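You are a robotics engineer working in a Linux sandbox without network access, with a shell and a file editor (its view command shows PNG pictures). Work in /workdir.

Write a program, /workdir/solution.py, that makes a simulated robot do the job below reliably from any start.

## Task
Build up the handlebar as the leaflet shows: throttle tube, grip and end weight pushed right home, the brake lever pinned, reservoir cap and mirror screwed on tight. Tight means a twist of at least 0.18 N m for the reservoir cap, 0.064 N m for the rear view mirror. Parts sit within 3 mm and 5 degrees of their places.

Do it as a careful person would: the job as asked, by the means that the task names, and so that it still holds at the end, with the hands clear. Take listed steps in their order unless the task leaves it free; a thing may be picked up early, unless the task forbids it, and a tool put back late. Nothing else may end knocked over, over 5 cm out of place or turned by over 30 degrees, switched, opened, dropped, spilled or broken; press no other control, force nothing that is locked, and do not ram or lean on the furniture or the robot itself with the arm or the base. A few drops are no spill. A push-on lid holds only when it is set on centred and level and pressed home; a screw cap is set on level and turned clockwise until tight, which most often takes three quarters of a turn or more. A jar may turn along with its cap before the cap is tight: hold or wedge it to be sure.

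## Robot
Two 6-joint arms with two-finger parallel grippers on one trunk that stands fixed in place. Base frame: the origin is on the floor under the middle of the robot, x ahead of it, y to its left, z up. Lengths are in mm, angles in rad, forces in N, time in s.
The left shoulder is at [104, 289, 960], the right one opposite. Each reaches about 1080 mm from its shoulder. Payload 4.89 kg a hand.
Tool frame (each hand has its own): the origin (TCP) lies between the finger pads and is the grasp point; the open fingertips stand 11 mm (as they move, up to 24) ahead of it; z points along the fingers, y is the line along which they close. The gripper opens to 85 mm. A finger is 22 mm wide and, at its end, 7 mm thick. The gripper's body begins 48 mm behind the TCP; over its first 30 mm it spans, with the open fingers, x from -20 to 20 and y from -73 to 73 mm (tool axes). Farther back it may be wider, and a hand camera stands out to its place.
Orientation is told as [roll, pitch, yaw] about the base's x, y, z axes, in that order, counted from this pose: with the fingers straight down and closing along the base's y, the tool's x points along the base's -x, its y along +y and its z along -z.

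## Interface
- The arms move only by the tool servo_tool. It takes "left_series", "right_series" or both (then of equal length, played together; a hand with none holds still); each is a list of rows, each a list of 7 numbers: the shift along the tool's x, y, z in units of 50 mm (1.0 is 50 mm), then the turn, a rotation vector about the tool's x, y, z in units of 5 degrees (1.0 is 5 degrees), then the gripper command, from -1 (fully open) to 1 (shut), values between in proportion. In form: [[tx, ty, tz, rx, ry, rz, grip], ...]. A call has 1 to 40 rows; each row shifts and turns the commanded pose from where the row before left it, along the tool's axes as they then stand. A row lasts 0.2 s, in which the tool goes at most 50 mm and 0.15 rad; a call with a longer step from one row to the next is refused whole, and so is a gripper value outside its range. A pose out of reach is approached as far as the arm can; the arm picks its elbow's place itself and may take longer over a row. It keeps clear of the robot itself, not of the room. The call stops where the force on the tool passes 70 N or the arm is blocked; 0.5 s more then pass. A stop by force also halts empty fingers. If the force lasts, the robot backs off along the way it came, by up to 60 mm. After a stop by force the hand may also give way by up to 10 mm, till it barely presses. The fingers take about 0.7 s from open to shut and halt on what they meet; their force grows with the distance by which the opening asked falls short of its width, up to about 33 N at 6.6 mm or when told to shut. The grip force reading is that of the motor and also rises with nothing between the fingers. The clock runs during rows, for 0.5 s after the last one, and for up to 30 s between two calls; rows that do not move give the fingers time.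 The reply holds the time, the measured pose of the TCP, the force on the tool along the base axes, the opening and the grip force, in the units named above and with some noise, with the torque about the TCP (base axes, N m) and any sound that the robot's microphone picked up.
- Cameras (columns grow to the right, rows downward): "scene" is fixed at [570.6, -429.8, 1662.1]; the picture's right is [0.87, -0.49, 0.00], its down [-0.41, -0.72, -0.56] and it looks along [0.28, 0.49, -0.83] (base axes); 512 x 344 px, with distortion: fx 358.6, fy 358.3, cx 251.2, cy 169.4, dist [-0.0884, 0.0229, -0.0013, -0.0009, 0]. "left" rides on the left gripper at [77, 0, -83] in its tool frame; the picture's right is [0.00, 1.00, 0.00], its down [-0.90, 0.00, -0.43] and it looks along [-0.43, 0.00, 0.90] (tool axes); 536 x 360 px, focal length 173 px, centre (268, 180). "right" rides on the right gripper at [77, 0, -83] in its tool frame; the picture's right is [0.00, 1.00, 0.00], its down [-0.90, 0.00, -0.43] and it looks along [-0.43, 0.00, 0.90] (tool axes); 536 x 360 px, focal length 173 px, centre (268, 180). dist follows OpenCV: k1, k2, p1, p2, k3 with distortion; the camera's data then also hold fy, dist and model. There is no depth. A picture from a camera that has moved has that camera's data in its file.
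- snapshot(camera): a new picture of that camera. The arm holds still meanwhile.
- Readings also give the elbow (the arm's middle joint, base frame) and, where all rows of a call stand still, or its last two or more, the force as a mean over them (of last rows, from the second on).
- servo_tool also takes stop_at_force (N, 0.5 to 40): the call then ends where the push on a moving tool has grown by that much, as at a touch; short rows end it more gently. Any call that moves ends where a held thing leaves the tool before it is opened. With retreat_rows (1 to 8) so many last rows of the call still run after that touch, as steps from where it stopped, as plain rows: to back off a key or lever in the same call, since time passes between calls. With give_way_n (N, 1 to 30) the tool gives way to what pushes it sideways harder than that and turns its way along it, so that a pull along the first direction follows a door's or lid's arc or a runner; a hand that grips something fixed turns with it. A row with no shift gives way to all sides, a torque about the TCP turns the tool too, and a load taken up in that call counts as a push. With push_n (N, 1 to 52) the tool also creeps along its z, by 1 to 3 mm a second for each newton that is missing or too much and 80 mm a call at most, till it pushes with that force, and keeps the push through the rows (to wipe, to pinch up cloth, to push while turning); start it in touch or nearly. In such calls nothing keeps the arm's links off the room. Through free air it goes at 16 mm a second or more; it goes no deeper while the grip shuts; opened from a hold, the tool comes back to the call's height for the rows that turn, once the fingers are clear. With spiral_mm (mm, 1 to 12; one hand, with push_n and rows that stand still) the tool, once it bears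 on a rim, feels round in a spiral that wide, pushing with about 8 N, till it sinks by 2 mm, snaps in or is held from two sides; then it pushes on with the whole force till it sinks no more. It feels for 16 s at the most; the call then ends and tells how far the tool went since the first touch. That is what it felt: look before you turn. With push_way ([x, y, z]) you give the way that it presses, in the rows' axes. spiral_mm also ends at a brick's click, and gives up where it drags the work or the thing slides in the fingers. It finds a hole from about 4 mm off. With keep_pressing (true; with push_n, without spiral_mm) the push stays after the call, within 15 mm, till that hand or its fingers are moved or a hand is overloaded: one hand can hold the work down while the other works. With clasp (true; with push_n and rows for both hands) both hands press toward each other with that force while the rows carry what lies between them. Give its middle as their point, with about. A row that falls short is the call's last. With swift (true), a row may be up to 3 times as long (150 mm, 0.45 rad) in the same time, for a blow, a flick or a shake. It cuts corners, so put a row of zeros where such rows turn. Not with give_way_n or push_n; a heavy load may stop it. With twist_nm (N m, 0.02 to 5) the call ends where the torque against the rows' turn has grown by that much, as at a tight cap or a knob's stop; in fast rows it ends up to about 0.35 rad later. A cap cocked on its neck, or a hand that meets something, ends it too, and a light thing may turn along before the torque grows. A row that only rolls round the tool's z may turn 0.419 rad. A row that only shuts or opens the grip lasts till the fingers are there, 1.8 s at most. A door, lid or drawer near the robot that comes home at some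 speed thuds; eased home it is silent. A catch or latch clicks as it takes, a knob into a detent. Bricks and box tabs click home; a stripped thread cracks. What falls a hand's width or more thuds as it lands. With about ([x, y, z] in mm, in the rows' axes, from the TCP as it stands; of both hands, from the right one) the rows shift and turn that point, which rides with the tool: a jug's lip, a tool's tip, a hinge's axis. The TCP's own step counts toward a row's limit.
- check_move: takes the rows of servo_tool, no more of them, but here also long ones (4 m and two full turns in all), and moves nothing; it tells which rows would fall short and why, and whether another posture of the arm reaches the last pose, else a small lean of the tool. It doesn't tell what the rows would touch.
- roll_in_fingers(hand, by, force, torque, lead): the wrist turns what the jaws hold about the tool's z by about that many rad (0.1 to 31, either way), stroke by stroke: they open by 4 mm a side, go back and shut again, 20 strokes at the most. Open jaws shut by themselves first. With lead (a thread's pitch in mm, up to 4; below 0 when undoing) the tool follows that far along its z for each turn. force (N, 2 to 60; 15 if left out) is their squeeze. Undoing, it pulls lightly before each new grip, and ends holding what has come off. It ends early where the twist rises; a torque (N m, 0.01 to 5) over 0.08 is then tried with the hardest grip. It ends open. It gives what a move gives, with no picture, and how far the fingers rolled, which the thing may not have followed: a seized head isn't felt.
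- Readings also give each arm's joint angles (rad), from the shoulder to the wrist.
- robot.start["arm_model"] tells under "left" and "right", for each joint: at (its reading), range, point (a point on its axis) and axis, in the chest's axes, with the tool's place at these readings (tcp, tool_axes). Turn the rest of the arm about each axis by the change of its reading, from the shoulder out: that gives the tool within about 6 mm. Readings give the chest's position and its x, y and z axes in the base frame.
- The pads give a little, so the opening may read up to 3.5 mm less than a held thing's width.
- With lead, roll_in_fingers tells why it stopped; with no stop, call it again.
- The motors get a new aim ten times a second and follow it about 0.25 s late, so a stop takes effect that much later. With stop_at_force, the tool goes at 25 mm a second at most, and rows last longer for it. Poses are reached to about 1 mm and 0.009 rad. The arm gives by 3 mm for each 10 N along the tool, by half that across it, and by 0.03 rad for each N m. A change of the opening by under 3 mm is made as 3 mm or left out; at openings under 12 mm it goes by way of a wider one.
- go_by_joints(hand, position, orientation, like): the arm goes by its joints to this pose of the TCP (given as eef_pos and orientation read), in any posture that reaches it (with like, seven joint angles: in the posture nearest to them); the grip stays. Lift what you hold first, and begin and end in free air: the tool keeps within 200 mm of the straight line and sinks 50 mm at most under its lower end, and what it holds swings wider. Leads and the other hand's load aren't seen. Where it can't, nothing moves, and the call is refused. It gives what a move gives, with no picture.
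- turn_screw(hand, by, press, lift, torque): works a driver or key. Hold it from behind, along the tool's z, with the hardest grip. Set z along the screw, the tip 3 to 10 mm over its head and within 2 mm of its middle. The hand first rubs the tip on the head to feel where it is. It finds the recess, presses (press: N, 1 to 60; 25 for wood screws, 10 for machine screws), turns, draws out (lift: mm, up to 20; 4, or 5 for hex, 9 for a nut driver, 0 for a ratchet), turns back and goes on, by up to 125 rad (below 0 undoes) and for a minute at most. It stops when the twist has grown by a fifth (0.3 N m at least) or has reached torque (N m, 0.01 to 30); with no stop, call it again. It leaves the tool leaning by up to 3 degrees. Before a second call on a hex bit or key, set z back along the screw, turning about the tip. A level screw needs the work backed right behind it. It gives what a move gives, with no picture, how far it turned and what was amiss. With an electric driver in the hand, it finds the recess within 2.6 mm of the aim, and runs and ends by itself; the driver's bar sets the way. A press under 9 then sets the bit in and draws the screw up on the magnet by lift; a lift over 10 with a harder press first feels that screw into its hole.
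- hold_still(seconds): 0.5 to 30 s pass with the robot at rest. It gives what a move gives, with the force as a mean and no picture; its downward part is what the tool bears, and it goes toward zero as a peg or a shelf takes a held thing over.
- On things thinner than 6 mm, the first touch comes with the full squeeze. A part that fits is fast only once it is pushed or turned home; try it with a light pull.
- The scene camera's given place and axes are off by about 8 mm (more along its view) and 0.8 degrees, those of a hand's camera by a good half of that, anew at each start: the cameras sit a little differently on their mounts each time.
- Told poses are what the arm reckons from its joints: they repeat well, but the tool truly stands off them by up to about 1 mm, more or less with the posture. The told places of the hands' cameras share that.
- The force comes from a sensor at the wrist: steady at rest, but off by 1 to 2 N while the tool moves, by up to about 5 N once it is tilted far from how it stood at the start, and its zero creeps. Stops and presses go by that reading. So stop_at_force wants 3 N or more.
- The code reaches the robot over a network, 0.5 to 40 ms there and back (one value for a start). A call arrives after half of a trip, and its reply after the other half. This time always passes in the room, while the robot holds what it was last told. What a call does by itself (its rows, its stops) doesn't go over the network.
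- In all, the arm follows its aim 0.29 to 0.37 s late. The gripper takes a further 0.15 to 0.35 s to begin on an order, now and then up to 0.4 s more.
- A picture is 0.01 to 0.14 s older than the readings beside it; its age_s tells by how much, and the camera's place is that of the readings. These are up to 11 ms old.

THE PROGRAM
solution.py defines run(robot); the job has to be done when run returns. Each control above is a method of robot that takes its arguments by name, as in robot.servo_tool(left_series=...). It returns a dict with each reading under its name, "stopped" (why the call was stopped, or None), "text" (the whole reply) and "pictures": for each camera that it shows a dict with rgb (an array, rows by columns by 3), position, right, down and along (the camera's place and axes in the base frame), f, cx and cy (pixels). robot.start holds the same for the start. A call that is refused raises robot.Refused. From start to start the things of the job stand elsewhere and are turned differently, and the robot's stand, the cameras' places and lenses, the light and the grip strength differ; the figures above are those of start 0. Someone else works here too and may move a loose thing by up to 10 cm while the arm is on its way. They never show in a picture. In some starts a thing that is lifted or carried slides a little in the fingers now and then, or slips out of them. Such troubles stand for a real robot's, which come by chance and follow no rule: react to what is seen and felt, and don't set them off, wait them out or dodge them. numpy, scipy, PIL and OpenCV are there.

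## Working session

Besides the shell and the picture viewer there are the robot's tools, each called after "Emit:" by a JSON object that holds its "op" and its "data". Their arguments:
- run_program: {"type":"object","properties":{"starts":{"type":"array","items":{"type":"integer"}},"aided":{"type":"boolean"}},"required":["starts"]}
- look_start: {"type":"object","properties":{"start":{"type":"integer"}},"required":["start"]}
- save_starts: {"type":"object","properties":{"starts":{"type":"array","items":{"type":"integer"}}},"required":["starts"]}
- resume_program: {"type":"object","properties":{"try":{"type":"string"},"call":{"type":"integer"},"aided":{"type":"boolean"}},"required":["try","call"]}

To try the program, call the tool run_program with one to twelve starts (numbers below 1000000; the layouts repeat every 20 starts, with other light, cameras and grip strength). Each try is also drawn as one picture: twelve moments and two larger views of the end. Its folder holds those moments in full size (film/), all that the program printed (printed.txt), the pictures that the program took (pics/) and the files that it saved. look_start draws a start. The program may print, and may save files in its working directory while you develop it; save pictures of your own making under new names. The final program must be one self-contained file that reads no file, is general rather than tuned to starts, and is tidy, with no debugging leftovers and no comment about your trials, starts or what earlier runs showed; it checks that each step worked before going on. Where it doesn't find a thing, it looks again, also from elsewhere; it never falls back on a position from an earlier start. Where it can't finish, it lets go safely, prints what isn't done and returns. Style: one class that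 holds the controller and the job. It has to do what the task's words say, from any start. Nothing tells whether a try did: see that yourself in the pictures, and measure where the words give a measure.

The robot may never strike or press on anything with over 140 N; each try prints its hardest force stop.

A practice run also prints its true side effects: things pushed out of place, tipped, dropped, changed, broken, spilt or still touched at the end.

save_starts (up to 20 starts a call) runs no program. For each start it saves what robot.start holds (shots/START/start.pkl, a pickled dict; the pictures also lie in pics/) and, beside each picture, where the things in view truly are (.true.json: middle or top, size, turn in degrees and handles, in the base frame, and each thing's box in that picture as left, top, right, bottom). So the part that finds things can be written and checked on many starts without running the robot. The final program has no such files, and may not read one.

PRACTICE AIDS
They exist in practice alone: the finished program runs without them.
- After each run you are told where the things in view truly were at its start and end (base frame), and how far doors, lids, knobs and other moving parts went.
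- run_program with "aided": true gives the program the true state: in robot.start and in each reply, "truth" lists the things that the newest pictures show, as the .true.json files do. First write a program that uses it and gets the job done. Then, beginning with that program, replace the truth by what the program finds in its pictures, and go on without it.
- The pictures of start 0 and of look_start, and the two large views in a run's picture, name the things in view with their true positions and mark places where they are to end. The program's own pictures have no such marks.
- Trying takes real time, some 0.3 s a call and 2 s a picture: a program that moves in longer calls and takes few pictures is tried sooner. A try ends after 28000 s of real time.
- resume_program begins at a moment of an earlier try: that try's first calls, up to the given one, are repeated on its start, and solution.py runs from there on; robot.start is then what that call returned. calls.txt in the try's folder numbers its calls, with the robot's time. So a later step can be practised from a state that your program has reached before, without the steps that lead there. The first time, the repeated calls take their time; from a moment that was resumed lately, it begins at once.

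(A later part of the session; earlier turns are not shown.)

View /workdir/v/a.png

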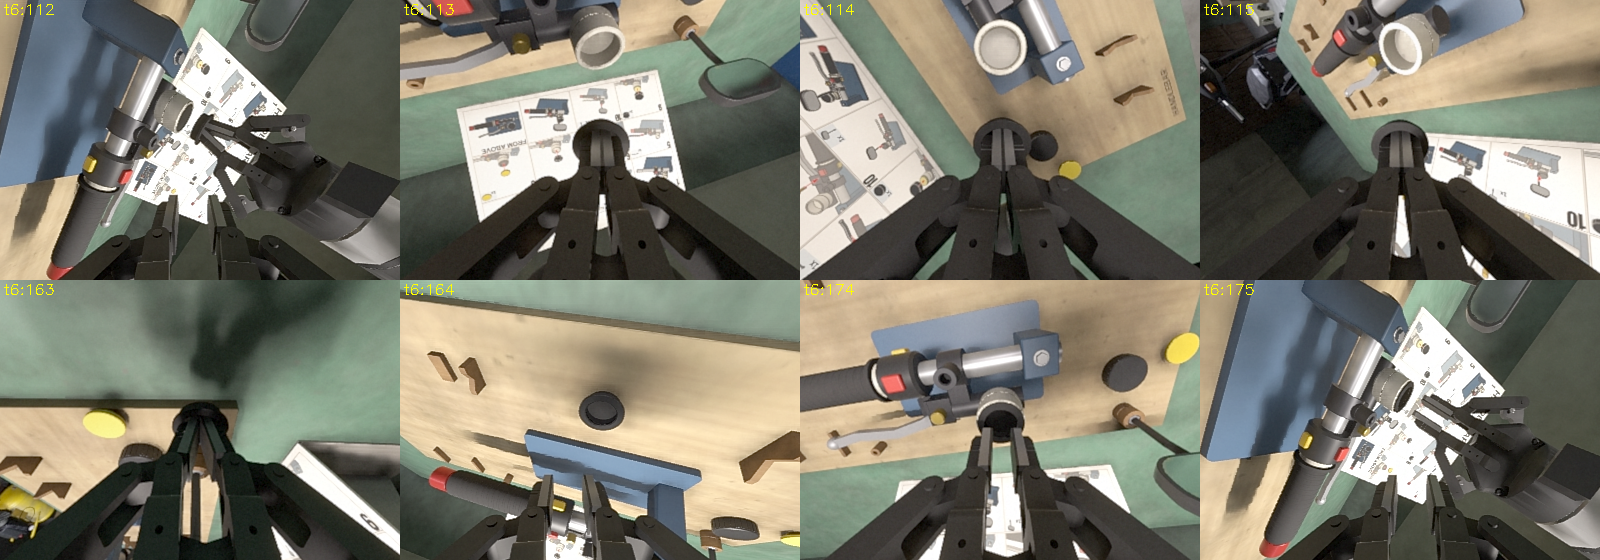

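```bash
cd /workdir; ls; wc -l src/*; cat src/a_geo.py src/b_shapes.py src/c_parts.py
```

```text
c0.py
c1.py
cal9.pkl
dev
ed.py
go.sh
l.sh
lg.sh
lib.py
log.txt
m0.py
mk.sh
o1.py
o2.py
off.py
par.sh
pics
res.py
runs
sh.py
sheet.py
shots
show.py
solution.py
src
start0
t1.py
t10.py
t11.py
t12.py
t13.py
t14.py
t15.py
t16.py
t17.py
t18.py
t19.py
t2.py
t20.py
t21.py
t22.py
t23.py
t24.py
t25.py
t26.py
t27.py
t28.py
t29.py
t3.py
t30.py
t31.py
t4.py
t5.py
t6.py
t7.py
t8.py
t9.py
tab.py
v
  190 src/a_geo.py
  102 src/b_shapes.py
  128 src/c_parts.py
  173 src/d_motion.py
  259 src/e_vision.py
   75 src/f_plan.py
  484 src/g_job.py
    4 src/z_run.py
 1415 total
"""Builds up a motorcycle handlebar with two arms and their hand cameras.

Lengths are in mm and poses are 4 x 4 matrices. Every thing is a list of convex solids, which serve
to find it in pictures, to tell what hides it and to keep the hands clear of it.
"""
from collections import namedtuple
from contextlib import contextmanager, suppress
from functools import lru_cache
from itertools import islice, product
from types import SimpleNamespace

import cv2
import numpy as np
from scipy.ndimage import gaussian_filter1d
from scipy.spatial import ConvexHull
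from scipy.spatial.transform import Rotation

X, Y, Z = np.eye(3)
Solid = namedtuple("Solid", "points planes ends sides colour middle reach")


def unit(vector):
    return np.asarray(vector, float) / np.linalg.norm(vector)


def shift(*offset):
    pose = np.eye(4)
    pose[:3, 3] = np.hstack(offset)
    return pose


def frame(origin, z, x):
    """The pose at origin with this z axis and its x axis as near to x as can be."""
    z = unit(z)
    x = unit(x - z * np.dot(x, z))
    pose = shift(origin)
    pose[:3, :3] = np.column_stack([x, np.cross(z, x), z])
    return pose


def inverse(pose):
    return np.linalg.inv(pose)


def carry(pose, points):
    return np.asarray(points, float) @ pose[:3, :3].T + pose[:3, 3]


def angle(a, b):
    return np.degrees(np.arccos(np.clip(unit(a) @ unit(b), -1, 1)))


def turn_of(pose):
    """A pose's rotation vector in degrees."""
    return Rotation.from_matrix(pose[:3, :3]).as_rotvec(degrees=True)


def twist(turn, about=(0, 0, 0)):
    """The turn by a rotation vector in degrees."""
    pose = np.eye(4)
    pose[:3, :3] = cv2.Rodrigues(np.radians(turn, dtype=float))[0]
    pose[:3, 3] = about - pose[:3, :3] @ about
    return pose


def swing(old, new):
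    """The least rotation vector that turns the one direction into the other."""
    axis = np.cross(old, new)
    return axis / (np.linalg.norm(axis) + 1e-12) * angle(old, new)


def solid(points, colour=None):
    """The convex hull of points. An edge is its two ends and the planes of the faces that meet in it."""
    points = np.asarray(points, float)
    hull = ConvexHull(points)
    faces, corners = np.nonzero(hull.neighbors > np.arange(hull.nsimplex)[:, None])
    ends = points[hull.simplices[faces[:, None], (corners[:, None] + (1, 2)) % 3]]
    sides = hull.equations[np.column_stack([faces, hull.neighbors[faces, corners]])]
    bent = np.abs(sides[:, 0] - sides[:, 1]).max(1) > 1e-4
    middle = (points.min(0) + points.max(0)) / 2
    return Solid(points[hull.vertices], np.unique(hull.equations.round(4), axis=0), ends[bent], sides[bent], colour,
                 middle, np.linalg.norm(points - middle, axis=1).max())


def block(xs, ys, zs, colour=None):
    return solid(list(product(xs, ys, zs)), colour)


def ring(middle, axis, radius, count=32):
    across = unit(np.cross(axis, X if abs(unit(axis)[0]) < 0.9 else Y))
    turns = np.arange(count)[:, None] * 2 * np.pi / count
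    return middle + radius * (np.cos(turns) * across + np.sin(turns) * np.cross(unit(axis), across))


def rod(start, end, radius, colour=None, count=32):
    axis = np.subtract(end, start)
    return solid(np.vstack([ring(start, axis, radius, count), ring(end, axis, radius, count)]), colour)


def capsule(start, end, radius, colour=None):
    ways = np.array([unit(way) for way in product((-1, 0, 1), repeat=3) if any(way)]) * radius
    return solid(np.vstack([start + ways, end + ways]), colour)


def turned(colour, *profile):
    """A solid of revolution about z, from pairs of height and radius."""
    return solid(np.vstack([ring(Z * height, Z, radius) for height, radius in profile]), colour)


def rounded(corners, radius, axis, ends, colour=None):
    """A slab along an axis whose outline runs round circles at these corners."""
    return solid(np.vstack([ring(corner + axis * end, axis, radius, 24) for corner in corners for end in ends]), colour)


def distance(piece, points):
    """How far points (in the solid's frame) lie outside a solid at the least; below 0 inside."""
    return (points @ piece.planes[:, :3].T + piece.planes[:, 3]).max(-1)


def gap_to(pose, shape, points):
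    """The least distance of some points from a shape at a pose."""
    local = carry(inverse(pose), points)
    return min(distance(piece, local).min() for piece in shape)


def entry(piece, eye, ways):
    """How far sight lines from eye (unit vectors, in the solid's frame) run till they meet a solid."""
    lengths = np.full(len(ways), np.inf)
    along = np.maximum(ways @ (piece.middle - eye), 0)
    near = np.sum((piece.middle - eye) ** 2) - along ** 2 < piece.reach ** 2
    if near.any():
        slope = ways[near] @ piece.planes[:, :3].T
        cut = -(piece.planes[:, :3] @ eye + piece.planes[:, 3]) / np.where(slope == 0, 1e-9, slope)
        first, last = np.where(slope < 0, cut, 0).max(1), np.where(slope >= 0, cut, np.inf).min(1)
        lengths[near] = np.where(first < last, first, np.inf)
    return lengths


def sight(eye, ways, scenery, colours=None):
    """How far one sees along these lines; 0 where one would look for a colour against that same colour."""
    lengths = np.full(len(ways), 1e4)
    for pose, shape in scenery:
        local_eye, local_ways = carry(inverse(pose), eye), ways @ pose[:3, :3]
        for piece in shape:
            met = entry(piece, local_eye, local_ways)
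            if colours is not None and piece.colour:
                met[np.isfinite(met) & (colours == piece.colour)] = 0
            lengths = np.minimum(lengths, met)
    return lengths


def hidden(eye, points, scenery, colours=None):
    lengths = np.linalg.norm(points - eye, axis=1)
    return sight(eye, (points - eye) / lengths[:, None], scenery, colours) < lengths - 4


def fill(shape, spacing, depth=np.inf):
    """Points spread through the solids of a shape, down to this depth under their surface."""
    clouds = []
    for piece in shape:
        gap = max(spacing, piece.reach / 12)
        lines = [np.linspace(low, high, int((high - low) / gap) + 2)
                 for low, high in zip(piece.points.min(0), piece.points.max(0))]
        grid = np.stack(np.meshgrid(*lines), -1).reshape(-1, 3)
        outside = distance(piece, grid)
        clouds += [grid[(outside < 0.01) & (outside > -depth)], piece.points[::len(piece.points) // 24 + 1]]
    return np.vstack(clouds)


def silhouette(piece, eye, gap):
    """Points on a solid's outline as seen from eye, gap rad apart, and the outward normals there."""
    facing = piece.sides[..., :3] @ eye + piece.sides[..., 3] > 0
    starts, ends = piece.ends[facing[:, 0] != facing[:, 1]].transpose(1, 0, 2)
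    normals = np.cross(starts - eye, ends - starts)
    lengths = np.linalg.norm(normals, axis=1) + 1e-9
    normals *= (np.sign(((starts - piece.middle) * normals).sum(1)) / lengths)[:, None]
    marks = np.r_[0, np.cumsum(lengths / (((starts + ends) / 2 - eye) ** 2).sum(1))]
    gap = max(gap, marks[-1] / 300)
    spots = np.interp(np.arange(gap / 2, marks[-1], gap), marks, np.arange(len(marks)))
    edge = spots.astype(int)
    return starts[edge] + (ends - starts)[edge] * (spots - edge)[:, None], normals[edge]



def sample(image, pixels):
    """An image's values at an array of pixel places."""
    places = pixels.reshape(-1, 2).astype(np.float32)
    grid = np.resize(places, (len(places) // 1024 + 1, 1024, 2))
    values = cv2.remap(image, grid, None, cv2.INTER_LINEAR, borderMode=cv2.BORDER_REPLICATE)
    return values.reshape(-1, *image.shape[2:])[:len(places)].reshape(pixels.shape[:-1] + image.shape[2:])

# The robot. A hand's solids are given in its tool frame.
HANDS = ("left", "right")
OTHER = {"left": "right", "right": "left"}
SIDE = {"left": 1, "right": -1}
DOWN = frame((0, 0, 0), -Z, -X)
UPPER_ARM, FOREARM, ARM_OFFSET, KNUCKLE, WRIST, ARM_RADIUS = 425, 392, 134, 100, 242, 60
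CAMERA = frame((77, 0, -83), (-0.4308, 0, 0.9024), Y)


def fingertip(opening):
    """How far the fingertips stand ahead of the TCP."""
    return np.sqrt(57.15 ** 2 - (opening / 2 - 5.2) ** 2) - 33.15


@lru_cache(maxsize=None)
def hand_shape(opening):
    gap, tip = opening / 2, fingertip(opening)
    crank = np.radians(39.2 - 46 * opening / 85)
    elbow = (30.6 + 31.7 * np.cos(crank), -84 + 31.7 * np.sin(crank))

    def link(side, half, radius, *joints):
        return rounded([np.array([0, side * y, z]) for y, z in joints], radius, X, (-half, half), "black")

    pieces = []
    for side in (-1, 1):
        pieces += [block((-11, 11), (side * gap, side * (gap + 7.5)), (tip - 38, tip), "black"),
                   block((-7, 7), (side * (gap + 4), side * (gap + 11)), (tip - 42, tip - 5), "black"),
                   link(side, 13.5, 6, (gap + 7.7, tip - 44.5), (gap + 25.7, tip - 51)),
                   link(side, 19.5, 6, (13.2, -78), (gap + 7.7, tip - 44.5)),
                   link(side, 13.5, 7, (gap + 25.7, tip - 51), elbow, (30.6, -84))]
    palm = solid([*product((-19, 19), (-20, 20), (-49,)), *product((-26, 26), (-42, 42), (-78, -104))], "black")
    return pieces + [palm, rod(Z * -102, Z * -200, 39, count=12), block((-58, -30), (-19, 19), (-118, -80)),
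                     block((36, 96), (-15, 15), (-116, -81))]


@lru_cache(maxsize=None)
def hand_points(opening):
    return fill(hand_shape(opening), 7, depth=4)


# The jig has its origin on the board under the bar, which points to -y; the board has it in the middle of its top.
# A part has its origin at its leading end, and its z points back along the way that it goes on.
BAR = Z * 80
PIVOT = np.array([40, 50.3, 80])
RESERVOIR = np.array([43.8, 110.2, 0])
BOSS = np.array([0, 74, 0])
LEVER_LINE = [np.array([x, y, 0]) for x, y in ((6.5, -10), (12.4, -23.4), (21.6, -59.5), (20, -109.6), (26, -143.2))]
SHAPES = {
    "board": [block((-165, 165), (-360, 360), (-14, 0), "wood")],
    "holders": [rod((125, -110, 0), (125, -110, 21), 7.3, "brown", 12), rod((125, 290, 0), (125, 290, 27.5), 13.5, "brown", 12),
                block((-128, -102), (-120, -106), (0, 7), "brown"), block((-128, -102), (-79, -73), (0, 17), "brown"),
                *(block((-116, -74), (y - 3, y + 3), (0, 23), "brown") for y in (187, 264)),
                *(block((-113, -77), (y - 3, y + 3), (0, 22), "brown") for y in (-298, -217)),
                *(block((82, 132), (y - 3, y + 3), (0, 11.5), "brown") for y in (-267, -177))],
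    "bench": [block((-215, 700), (-1000, 1000), (-100, -14))],
    "leaflet": [solid([*product((-96, 96), (-210, 210), (0,)), (0, -210, 265), (0, 210, 265)], "white")],
    "jig": [rounded([np.array([x, y, 0]) for x in (-40, 70) for y in (-32, 162)], 8.2, Z, (0.7, 9.1), "blue"),
            block((-16.3, 16.3), (136.5, 165.5), (9, 96), "blue"),
            rod(BAR + Y * -117.8, BAR + Y * 167, 11, "steel"),
            rod(BAR + Y * 11, BAR + Y * 42.7, 21, "black"),
            block((-6.4, 6.4), (19.5, 33.7), (100, 106), "red"),
            block((-25, -19), (20.5, 33), (74.5, 84), "yellow"),
            rod(BAR + Y * 63, BAR + Y * 85, 16.5, "black"),
            rod(BOSS + Z * 90, BOSS + Z * 113, 9, "black"),
            block((25.6, 53), (23.8, 62), (71, 75.3), "black"),
            block((25.8, 53), (37.2, 62.4), (84.6, 89.4), "black"),
            block((10, 44), (63, 83), (72, 88), "black"),
            rod((40, 62, 80), (40, 128, 80), 11.2, "black"),
            rod(RESERVOIR + Z * 88, RESERVOIR + Z * 116.2, 21.2, "white")],
    "tube": [turned("white", (5.5, 13), (125, 13)), turned("white", (0, 17), (5.5, 17))],
    "grip": [turned("black", (4, 17.5), (118.3, 17.5)), turned("black", (0, 21.3), (4, 21.3))],
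    "weight": [turned("red", (34, 14.8), (56, 14.8), (60, 12)), turned("steel", (0.5, 7.2), (2.5, 8.5), (34, 8.5))],
    "lever": [*(rounded(ends, 5.65, Z, (-4.1, 4.1), "steel") for ends in zip(LEVER_LINE, LEVER_LINE[1:])),
              block((-11, 11), (-11, 11), (-4.1, 4.1), "steel"), capsule(LEVER_LINE[-1], LEVER_LINE[-1], 8.5, "steel")],
    "pin": [turned("yellow", (21, 6.1), (31.7, 6.1)), turned("yellow", (0, 2), (0.6, 2.6), (21, 2.6))],
    "diaphragm": [turned("black", (9, 19.7), (11.6, 19.7)), turned("black", (0, 15), (2, 17), (9, 17))],
    "plate": [turned("yellow", (8, 18.8), (11.2, 18.8)), turned("yellow", (0, 12), (8, 12))],
    "cap": [turned("black", (0.5, 23.5), (2.5, 25), (16.5, 25), (17.6, 24))],
    "mirror": [rounded([np.array([0, y, z]) for y in (-19, 29) for z in (128.6, 137)], 23.8, X, (-7.8, 7.8), "black"),
               turned("black", (30, 4), (85, 4)), rod((0, 0, 85), (0, 4, 106), 4, "black"),
               turned("steel", (0, 4.5), (11, 4.5)), turned("steel", (11, 7), (30, 7))],
}

# Colours as logarithms against the board's wood: red over green, blue over green, and the range of green.
COLOURS = {"wood": (0, 0, -0.7, 0.3), "bench": (-0.38, 0.15, -0.9, 0.2), "blue": (-0.36, 0.5, -1.5, -0.05),
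           "steel": (-0.15, 0.29, -0.6, 0.8), "black": (-0.11, 0.27, -3, -0.6), "white": (-0.12, 0.2, -0.3, 0.9),
           "red": (0.95, 0.12, -1.9, -0.2), "yellow": (0, -0.72, -0.9, 0.65), "brown": (0.2, -0.27, -2.4, -0.3)}


def colour_maps(rgb, wood):
    """How well each pixel fits each colour, from 0 to 1, given how the board's wood looks in this picture."""
    seen = np.log(rgb + np.float32(20))
    misfits = {}
    for name, (red, blue, darkest, brightest) in COLOURS.items():
        green = np.clip(np.arange(256), wood[1] * np.exp(darkest), wood[1] * np.exp(brightest))
        shades = np.minimum(green[:, None] * wood / wood[1] * np.exp([red, 0, blue]), 255)
        off = seen - np.log(shades + 20).astype(np.float32)[rgb[..., 1].astype(int)]
        spread = np.hypot((0.06, 0.09), np.multiply((red, blue), 0.17)).astype(np.float32)
        misfits[name] = np.sum(((off[..., ::2] - off[..., 1:2]) / spread) ** 2, -1) + (off[..., 1] / 0.2) ** 2
    least = np.minimum(np.min(list(misfits.values()), 0), 12)
    return {name: 1 / (1 + np.maximum(misfit - least, 0) ** 2 / 9) for name, misfit in misfits.items()}


@lru_cache(maxsize=None)
def cloud(name):
    return fill(SHAPES[name], 6)


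@lru_cache(maxsize=None)
def squashed_grip(width):
    """The rubber grip's solids when fingers that close along its y press it oval."""
    return [solid(piece.points * (1, min(width / 33.3, 1), 1), piece.colour) for piece in SHAPES["grip"]]


def lowest(name, pose):
    return min(carry(pose, piece.points)[:, 2].min() for piece in SHAPES[name])


@lru_cache(maxsize=None)
def landmarks(name):
    """The middle of a thing's first solid and, by colour, points inside it (weight above 0) and round it (below 0)."""
    shape = [piece for piece in SHAPES[name] if piece.colour]
    size = np.ptp(cloud(name), axis=0).max()
    skin = 5 + size / 40
    points = np.random.default_rng(0).uniform(cloud(name).min(0) - 2 * skin, cloud(name).max(0) + 2 * skin, (40000, 3))
    gaps = np.array([distance(piece, points) for piece in shape])
    marks = {piece.colour: [] for piece in shape}
    for piece, gap in zip(shape, gaps):
        count = round(60 * piece.reach / sum(other.reach for other in shape))
        for chosen, weight in ((gap < 0, 1 / 60), ((gaps.min(0) > skin / 2) & (gap < skin * 1.5), -1 / 60)):
            marks[piece.colour] += [(*point, weight) for point in points[chosen][:count]]
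    return shape[0].middle, {colour: np.array(rows) for colour, rows in marks.items()}


# pose: the tool's, in the part's frame. opening, squeeze, width: the fingers before, as told and as read in the hold.
Grasp = namedtuple("Grasp", "cost pose opening squeeze width")


def grasps(spot, down, alongs, fingers, insets, leans, cost=0, edge=10):
    """Grasps whose pads close on spot, each of the insets behind their ends, with the hand leaning either way.

    The more it leans and the larger edge is, the nearer to the pads' lower corner the spot comes.
    """
    return [Grasp(cost + abs(lean) / 2 + 15 * first + 10 * second, frame(spot, down, along) @ twist(Y * lean)
                  @ shift(np.clip(edge * np.sin(np.radians(lean)), -7.3, 7.3), 0, inset - fingertip(fingers[2])), *fingers)
            for (first, along), (second, inset) in product(enumerate(alongs), enumerate(insets))
            for lean in sorted({*leans, *np.negative(leans)})]


# home: its place on the jig. ready: where it waits to go in, from home. short: how far from home it may be let go.
# holder: its place on the board. pace: mm a row when it is carried. watch: the way from which the other hand looks on.
Part = namedtuple("Part", "home ready short holder pace watch grasps")
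BLADE = unit(LEVER_LINE[1] - LEVER_LINE[2])
PARTS = {
    "tube": Part(frame((0, 10, 80), -Y, Z), Y * -143, 0, frame((-95, -195.5, 28), -Y, Z), 25, (-1, 0.4, 0.6),
                 grasps(Z * 65, -X, (-Z, Z), (44, 0, 26), (14, 10), (0, 20, 35))),
    "grip": Part(frame((0, 3.7, 80), -Y, Z), Y * -134, 85, frame((-95, 289.5, 32), -Y, Z), 15, (0, 0.3, 1),
                 grasps(Z * 57, -X, (-Z, Z), (50, 28.5, 29), (29,), (0, 8, 15))
                 + grasps(Z * 57, -X, (-Z, Z), (50, 28.5, 29), (23,), (0, 15), 80)),
    "weight": Part(frame((0, -84.6, 80), -Y, Z), Y * -49, 0, frame((-115, -66, 22), -Y, Z), 25, (-1, 0.4, 0.6),
                   grasps(Z * 46, -X, (-Z, Z), (46, 0, 30), (11,), (0, 20, 35))),
    "lever": Part(shift(PIVOT), np.array([2, -30, 12]), 0, shift(95, -166, 16), 25, (-0.3, 0.8, 0.8),
                  grasps((18.2, -46, 0), -Z, (BLADE, -BLADE), (26, 0, 11), (9, 3), (0, 15, 30, 45))),
    "pin": Part(shift(PIVOT - Z * 11), Z * 32, 11, None, 25, None,
                grasps(Z * 27, -Z, (X,), (22, 0, 13), (5,), (0, 20, 35))
                + grasps(Z * 26, -X, (Z, -Z), (22, 0, 13), (3.6,), (0, 15, 25, 35, 45, 52), edge=30)),
    "diaphragm": Part(shift(RESERVOIR + Z * 107), Z * 27, 8, None, 25, None,
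                      grasps(Z * 6, -Z, (X,), (0, 13, 13), (3,), (0, 8, 15))),
    "plate": Part(shift(RESERVOIR + Z * 111.5), Z * 25, 6, None, 25, None,
                  grasps(Z * 9.5, -Z, (X,), (50, 0, 38), (4.5, 3), (0, 12, 25))),
    "cap": Part(shift(RESERVOIR + Z * 107.5), Z * 28, 4.5, None, 25, None,
                grasps(Z * 10, -Z, (X,), (63, 0, 50), (5.5,), (0, 12, 25))),
    "mirror": Part(shift(BOSS + Z * 102), Z * 24, 4, shift(125, 290, 1), 25, None,
                   grasps(Z * 128, -Z, (Y, -Y), (40, 0, 16), (17,), (0, 10, 20, 30))),
}
# The push with which a part is fed in, and how far from home it must then be at the most.
ENTRY = {"tube": (6, 115), "weight": (6, 22), "pin": (4, 13.5), "diaphragm": (12, 5.5), "plate": (4, 8.5), "cap": (4, 7),
         "mirror": (4, 7)}
# Grasps that serve only to move a part to a better place.
MAKESHIFT = {"grip": [grasp for along, cost in ((57, 20), (30, 60), (90, 60))
                      for grasp in grasps(Z * along, -X, (-Z, Z), (46, 23, 25), (12, 6), (0, 25), cost)],
             "pin": grasps(Z * 26, -X, (Z, -Z), (17, 0, 13), (2.4,), (0, 15, 25, 35), 50, 30)
             + grasps(Z * 15.8, -X, (Y, -Y), (41, 0, 32), (3.6,), (0, 15, 25, 30), 60, 30)
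             + grasps(Z * 11, -X, (Z, -Z), (15, 0, 6), (2.4,), (15, 25, 32), 80, 30),
             "mirror": [grasp for side in (-X, X) for grasp in grasps(Z * 70, side, (Z, -Z), (24, 0, 8), (4,), (30, 45))]}
# Grasps for a part that sits on the bar and has to be pushed on.
PUSHING = {"grip": grasps(Z * 57, -X, (-Z, Z), (50, 0, 33), (15,), (0, 15))}
ROUND = {"tube", "grip", "weight", "pin", "diaphragm", "plate", "cap"}
SLID, SCREWED = {"tube", "grip", "weight"}, {"cap", "mirror"}
# The rubber grip goes on only while it is round: it then lies on the lower of two fingers that barely touch it.
EASED = 32.5

# How far a pose is likely to be off before a fit: three shifts, then three turns in degrees.
FLAT, ASKEW = (10, 10, 0.7, 0.3, 0.3, 15), (10, 10, 5, 10, 10, 15)
FIRM, HELD = (0.7, 0.7, 0.7, 0.5, 0.7, 0.5), (6, 1.5, 6, 2, 8, 3)
ON_BAR, IN_JAWS, IN_BORE = (2, 6, 2, 3, 3, 3), (3, 6, 0.1, 0.3, 0.2, 3), (0.5, 0.5, 6, 0.5, 0.5, 6)
STEADY, DRIFT = (2, 2, 1, 0.1, 0.1, 1), (0.8, 0.8, 0.8, 0.15, 0.15, 0.15)
# How a thing may rest: its turn from upright, the height over the board's top that bears it, the yaws to try.
BENCH, BENCH_EDGE = -14, -215
LEVELS = (0, BENCH, 9)
UPRIGHT, LYING = np.eye(4), twist(X * 90)
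UPSIDE_DOWN = [(twist(X * 180), level, 1, FLAT) for level in LEVELS]
DISC_RESTS = [*((UPRIGHT, level, 1, FLAT) for level in LEVELS),
              *((twist(X * lean), level, 12, ASKEW) for lean in (20, 50) for level in (0, BENCH))]
RESTS = {"mirror": [(UPRIGHT, 1, 24, (10, 10, 2, 2, 2, 15)),
                    *((twist(Y * lean), level, 48, ASKEW) for lean in (90, -90) for level in (0, BENCH))],
         **{name: [(LYING, level, 36, ASKEW) for level in LEVELS] for name in ("tube", "grip", "weight")},
         "lever": [(UPRIGHT, 8, 90, FLAT),
                   *((turn, level, 90, ASKEW) for turn in (UPRIGHT, twist(Y * 180)) for level in (0, BENCH))],
         "cap": DISC_RESTS, "diaphragm": DISC_RESTS + UPSIDE_DOWN, "plate": DISC_RESTS + UPSIDE_DOWN,
         "pin": [*((UPRIGHT, level, 1, FLAT) for level in LEVELS),
                 *((LYING, level, 18, (10, 10, 0.7, 1.5, 1.5, 15)) for level in LEVELS)]}
FOUND, SURE = 0.33, 0.5


def placed(name, pose, slack=ASKEW, hand=None):
    """A thing at a pose, in the base frame or, once it has a hand, in that hand's tool frame."""
    return SimpleNamespace(name=name, pose=pose, middle=cloud(name).mean(0), hand=hand, slack=slack)


def turns(name, pose):
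    """The poses in which a part looks as it does in this one."""
    if name not in ROUND:
        return [pose]
    level = frame(pose[:3, 3], pose[:3, 2], Z if abs(pose[2, 2]) < 0.97 else X)
    return [level @ twist(Z * roll) for roll in range(0, 360, 10)]


STANDOFF, LIFT = 55, Z * 40
```

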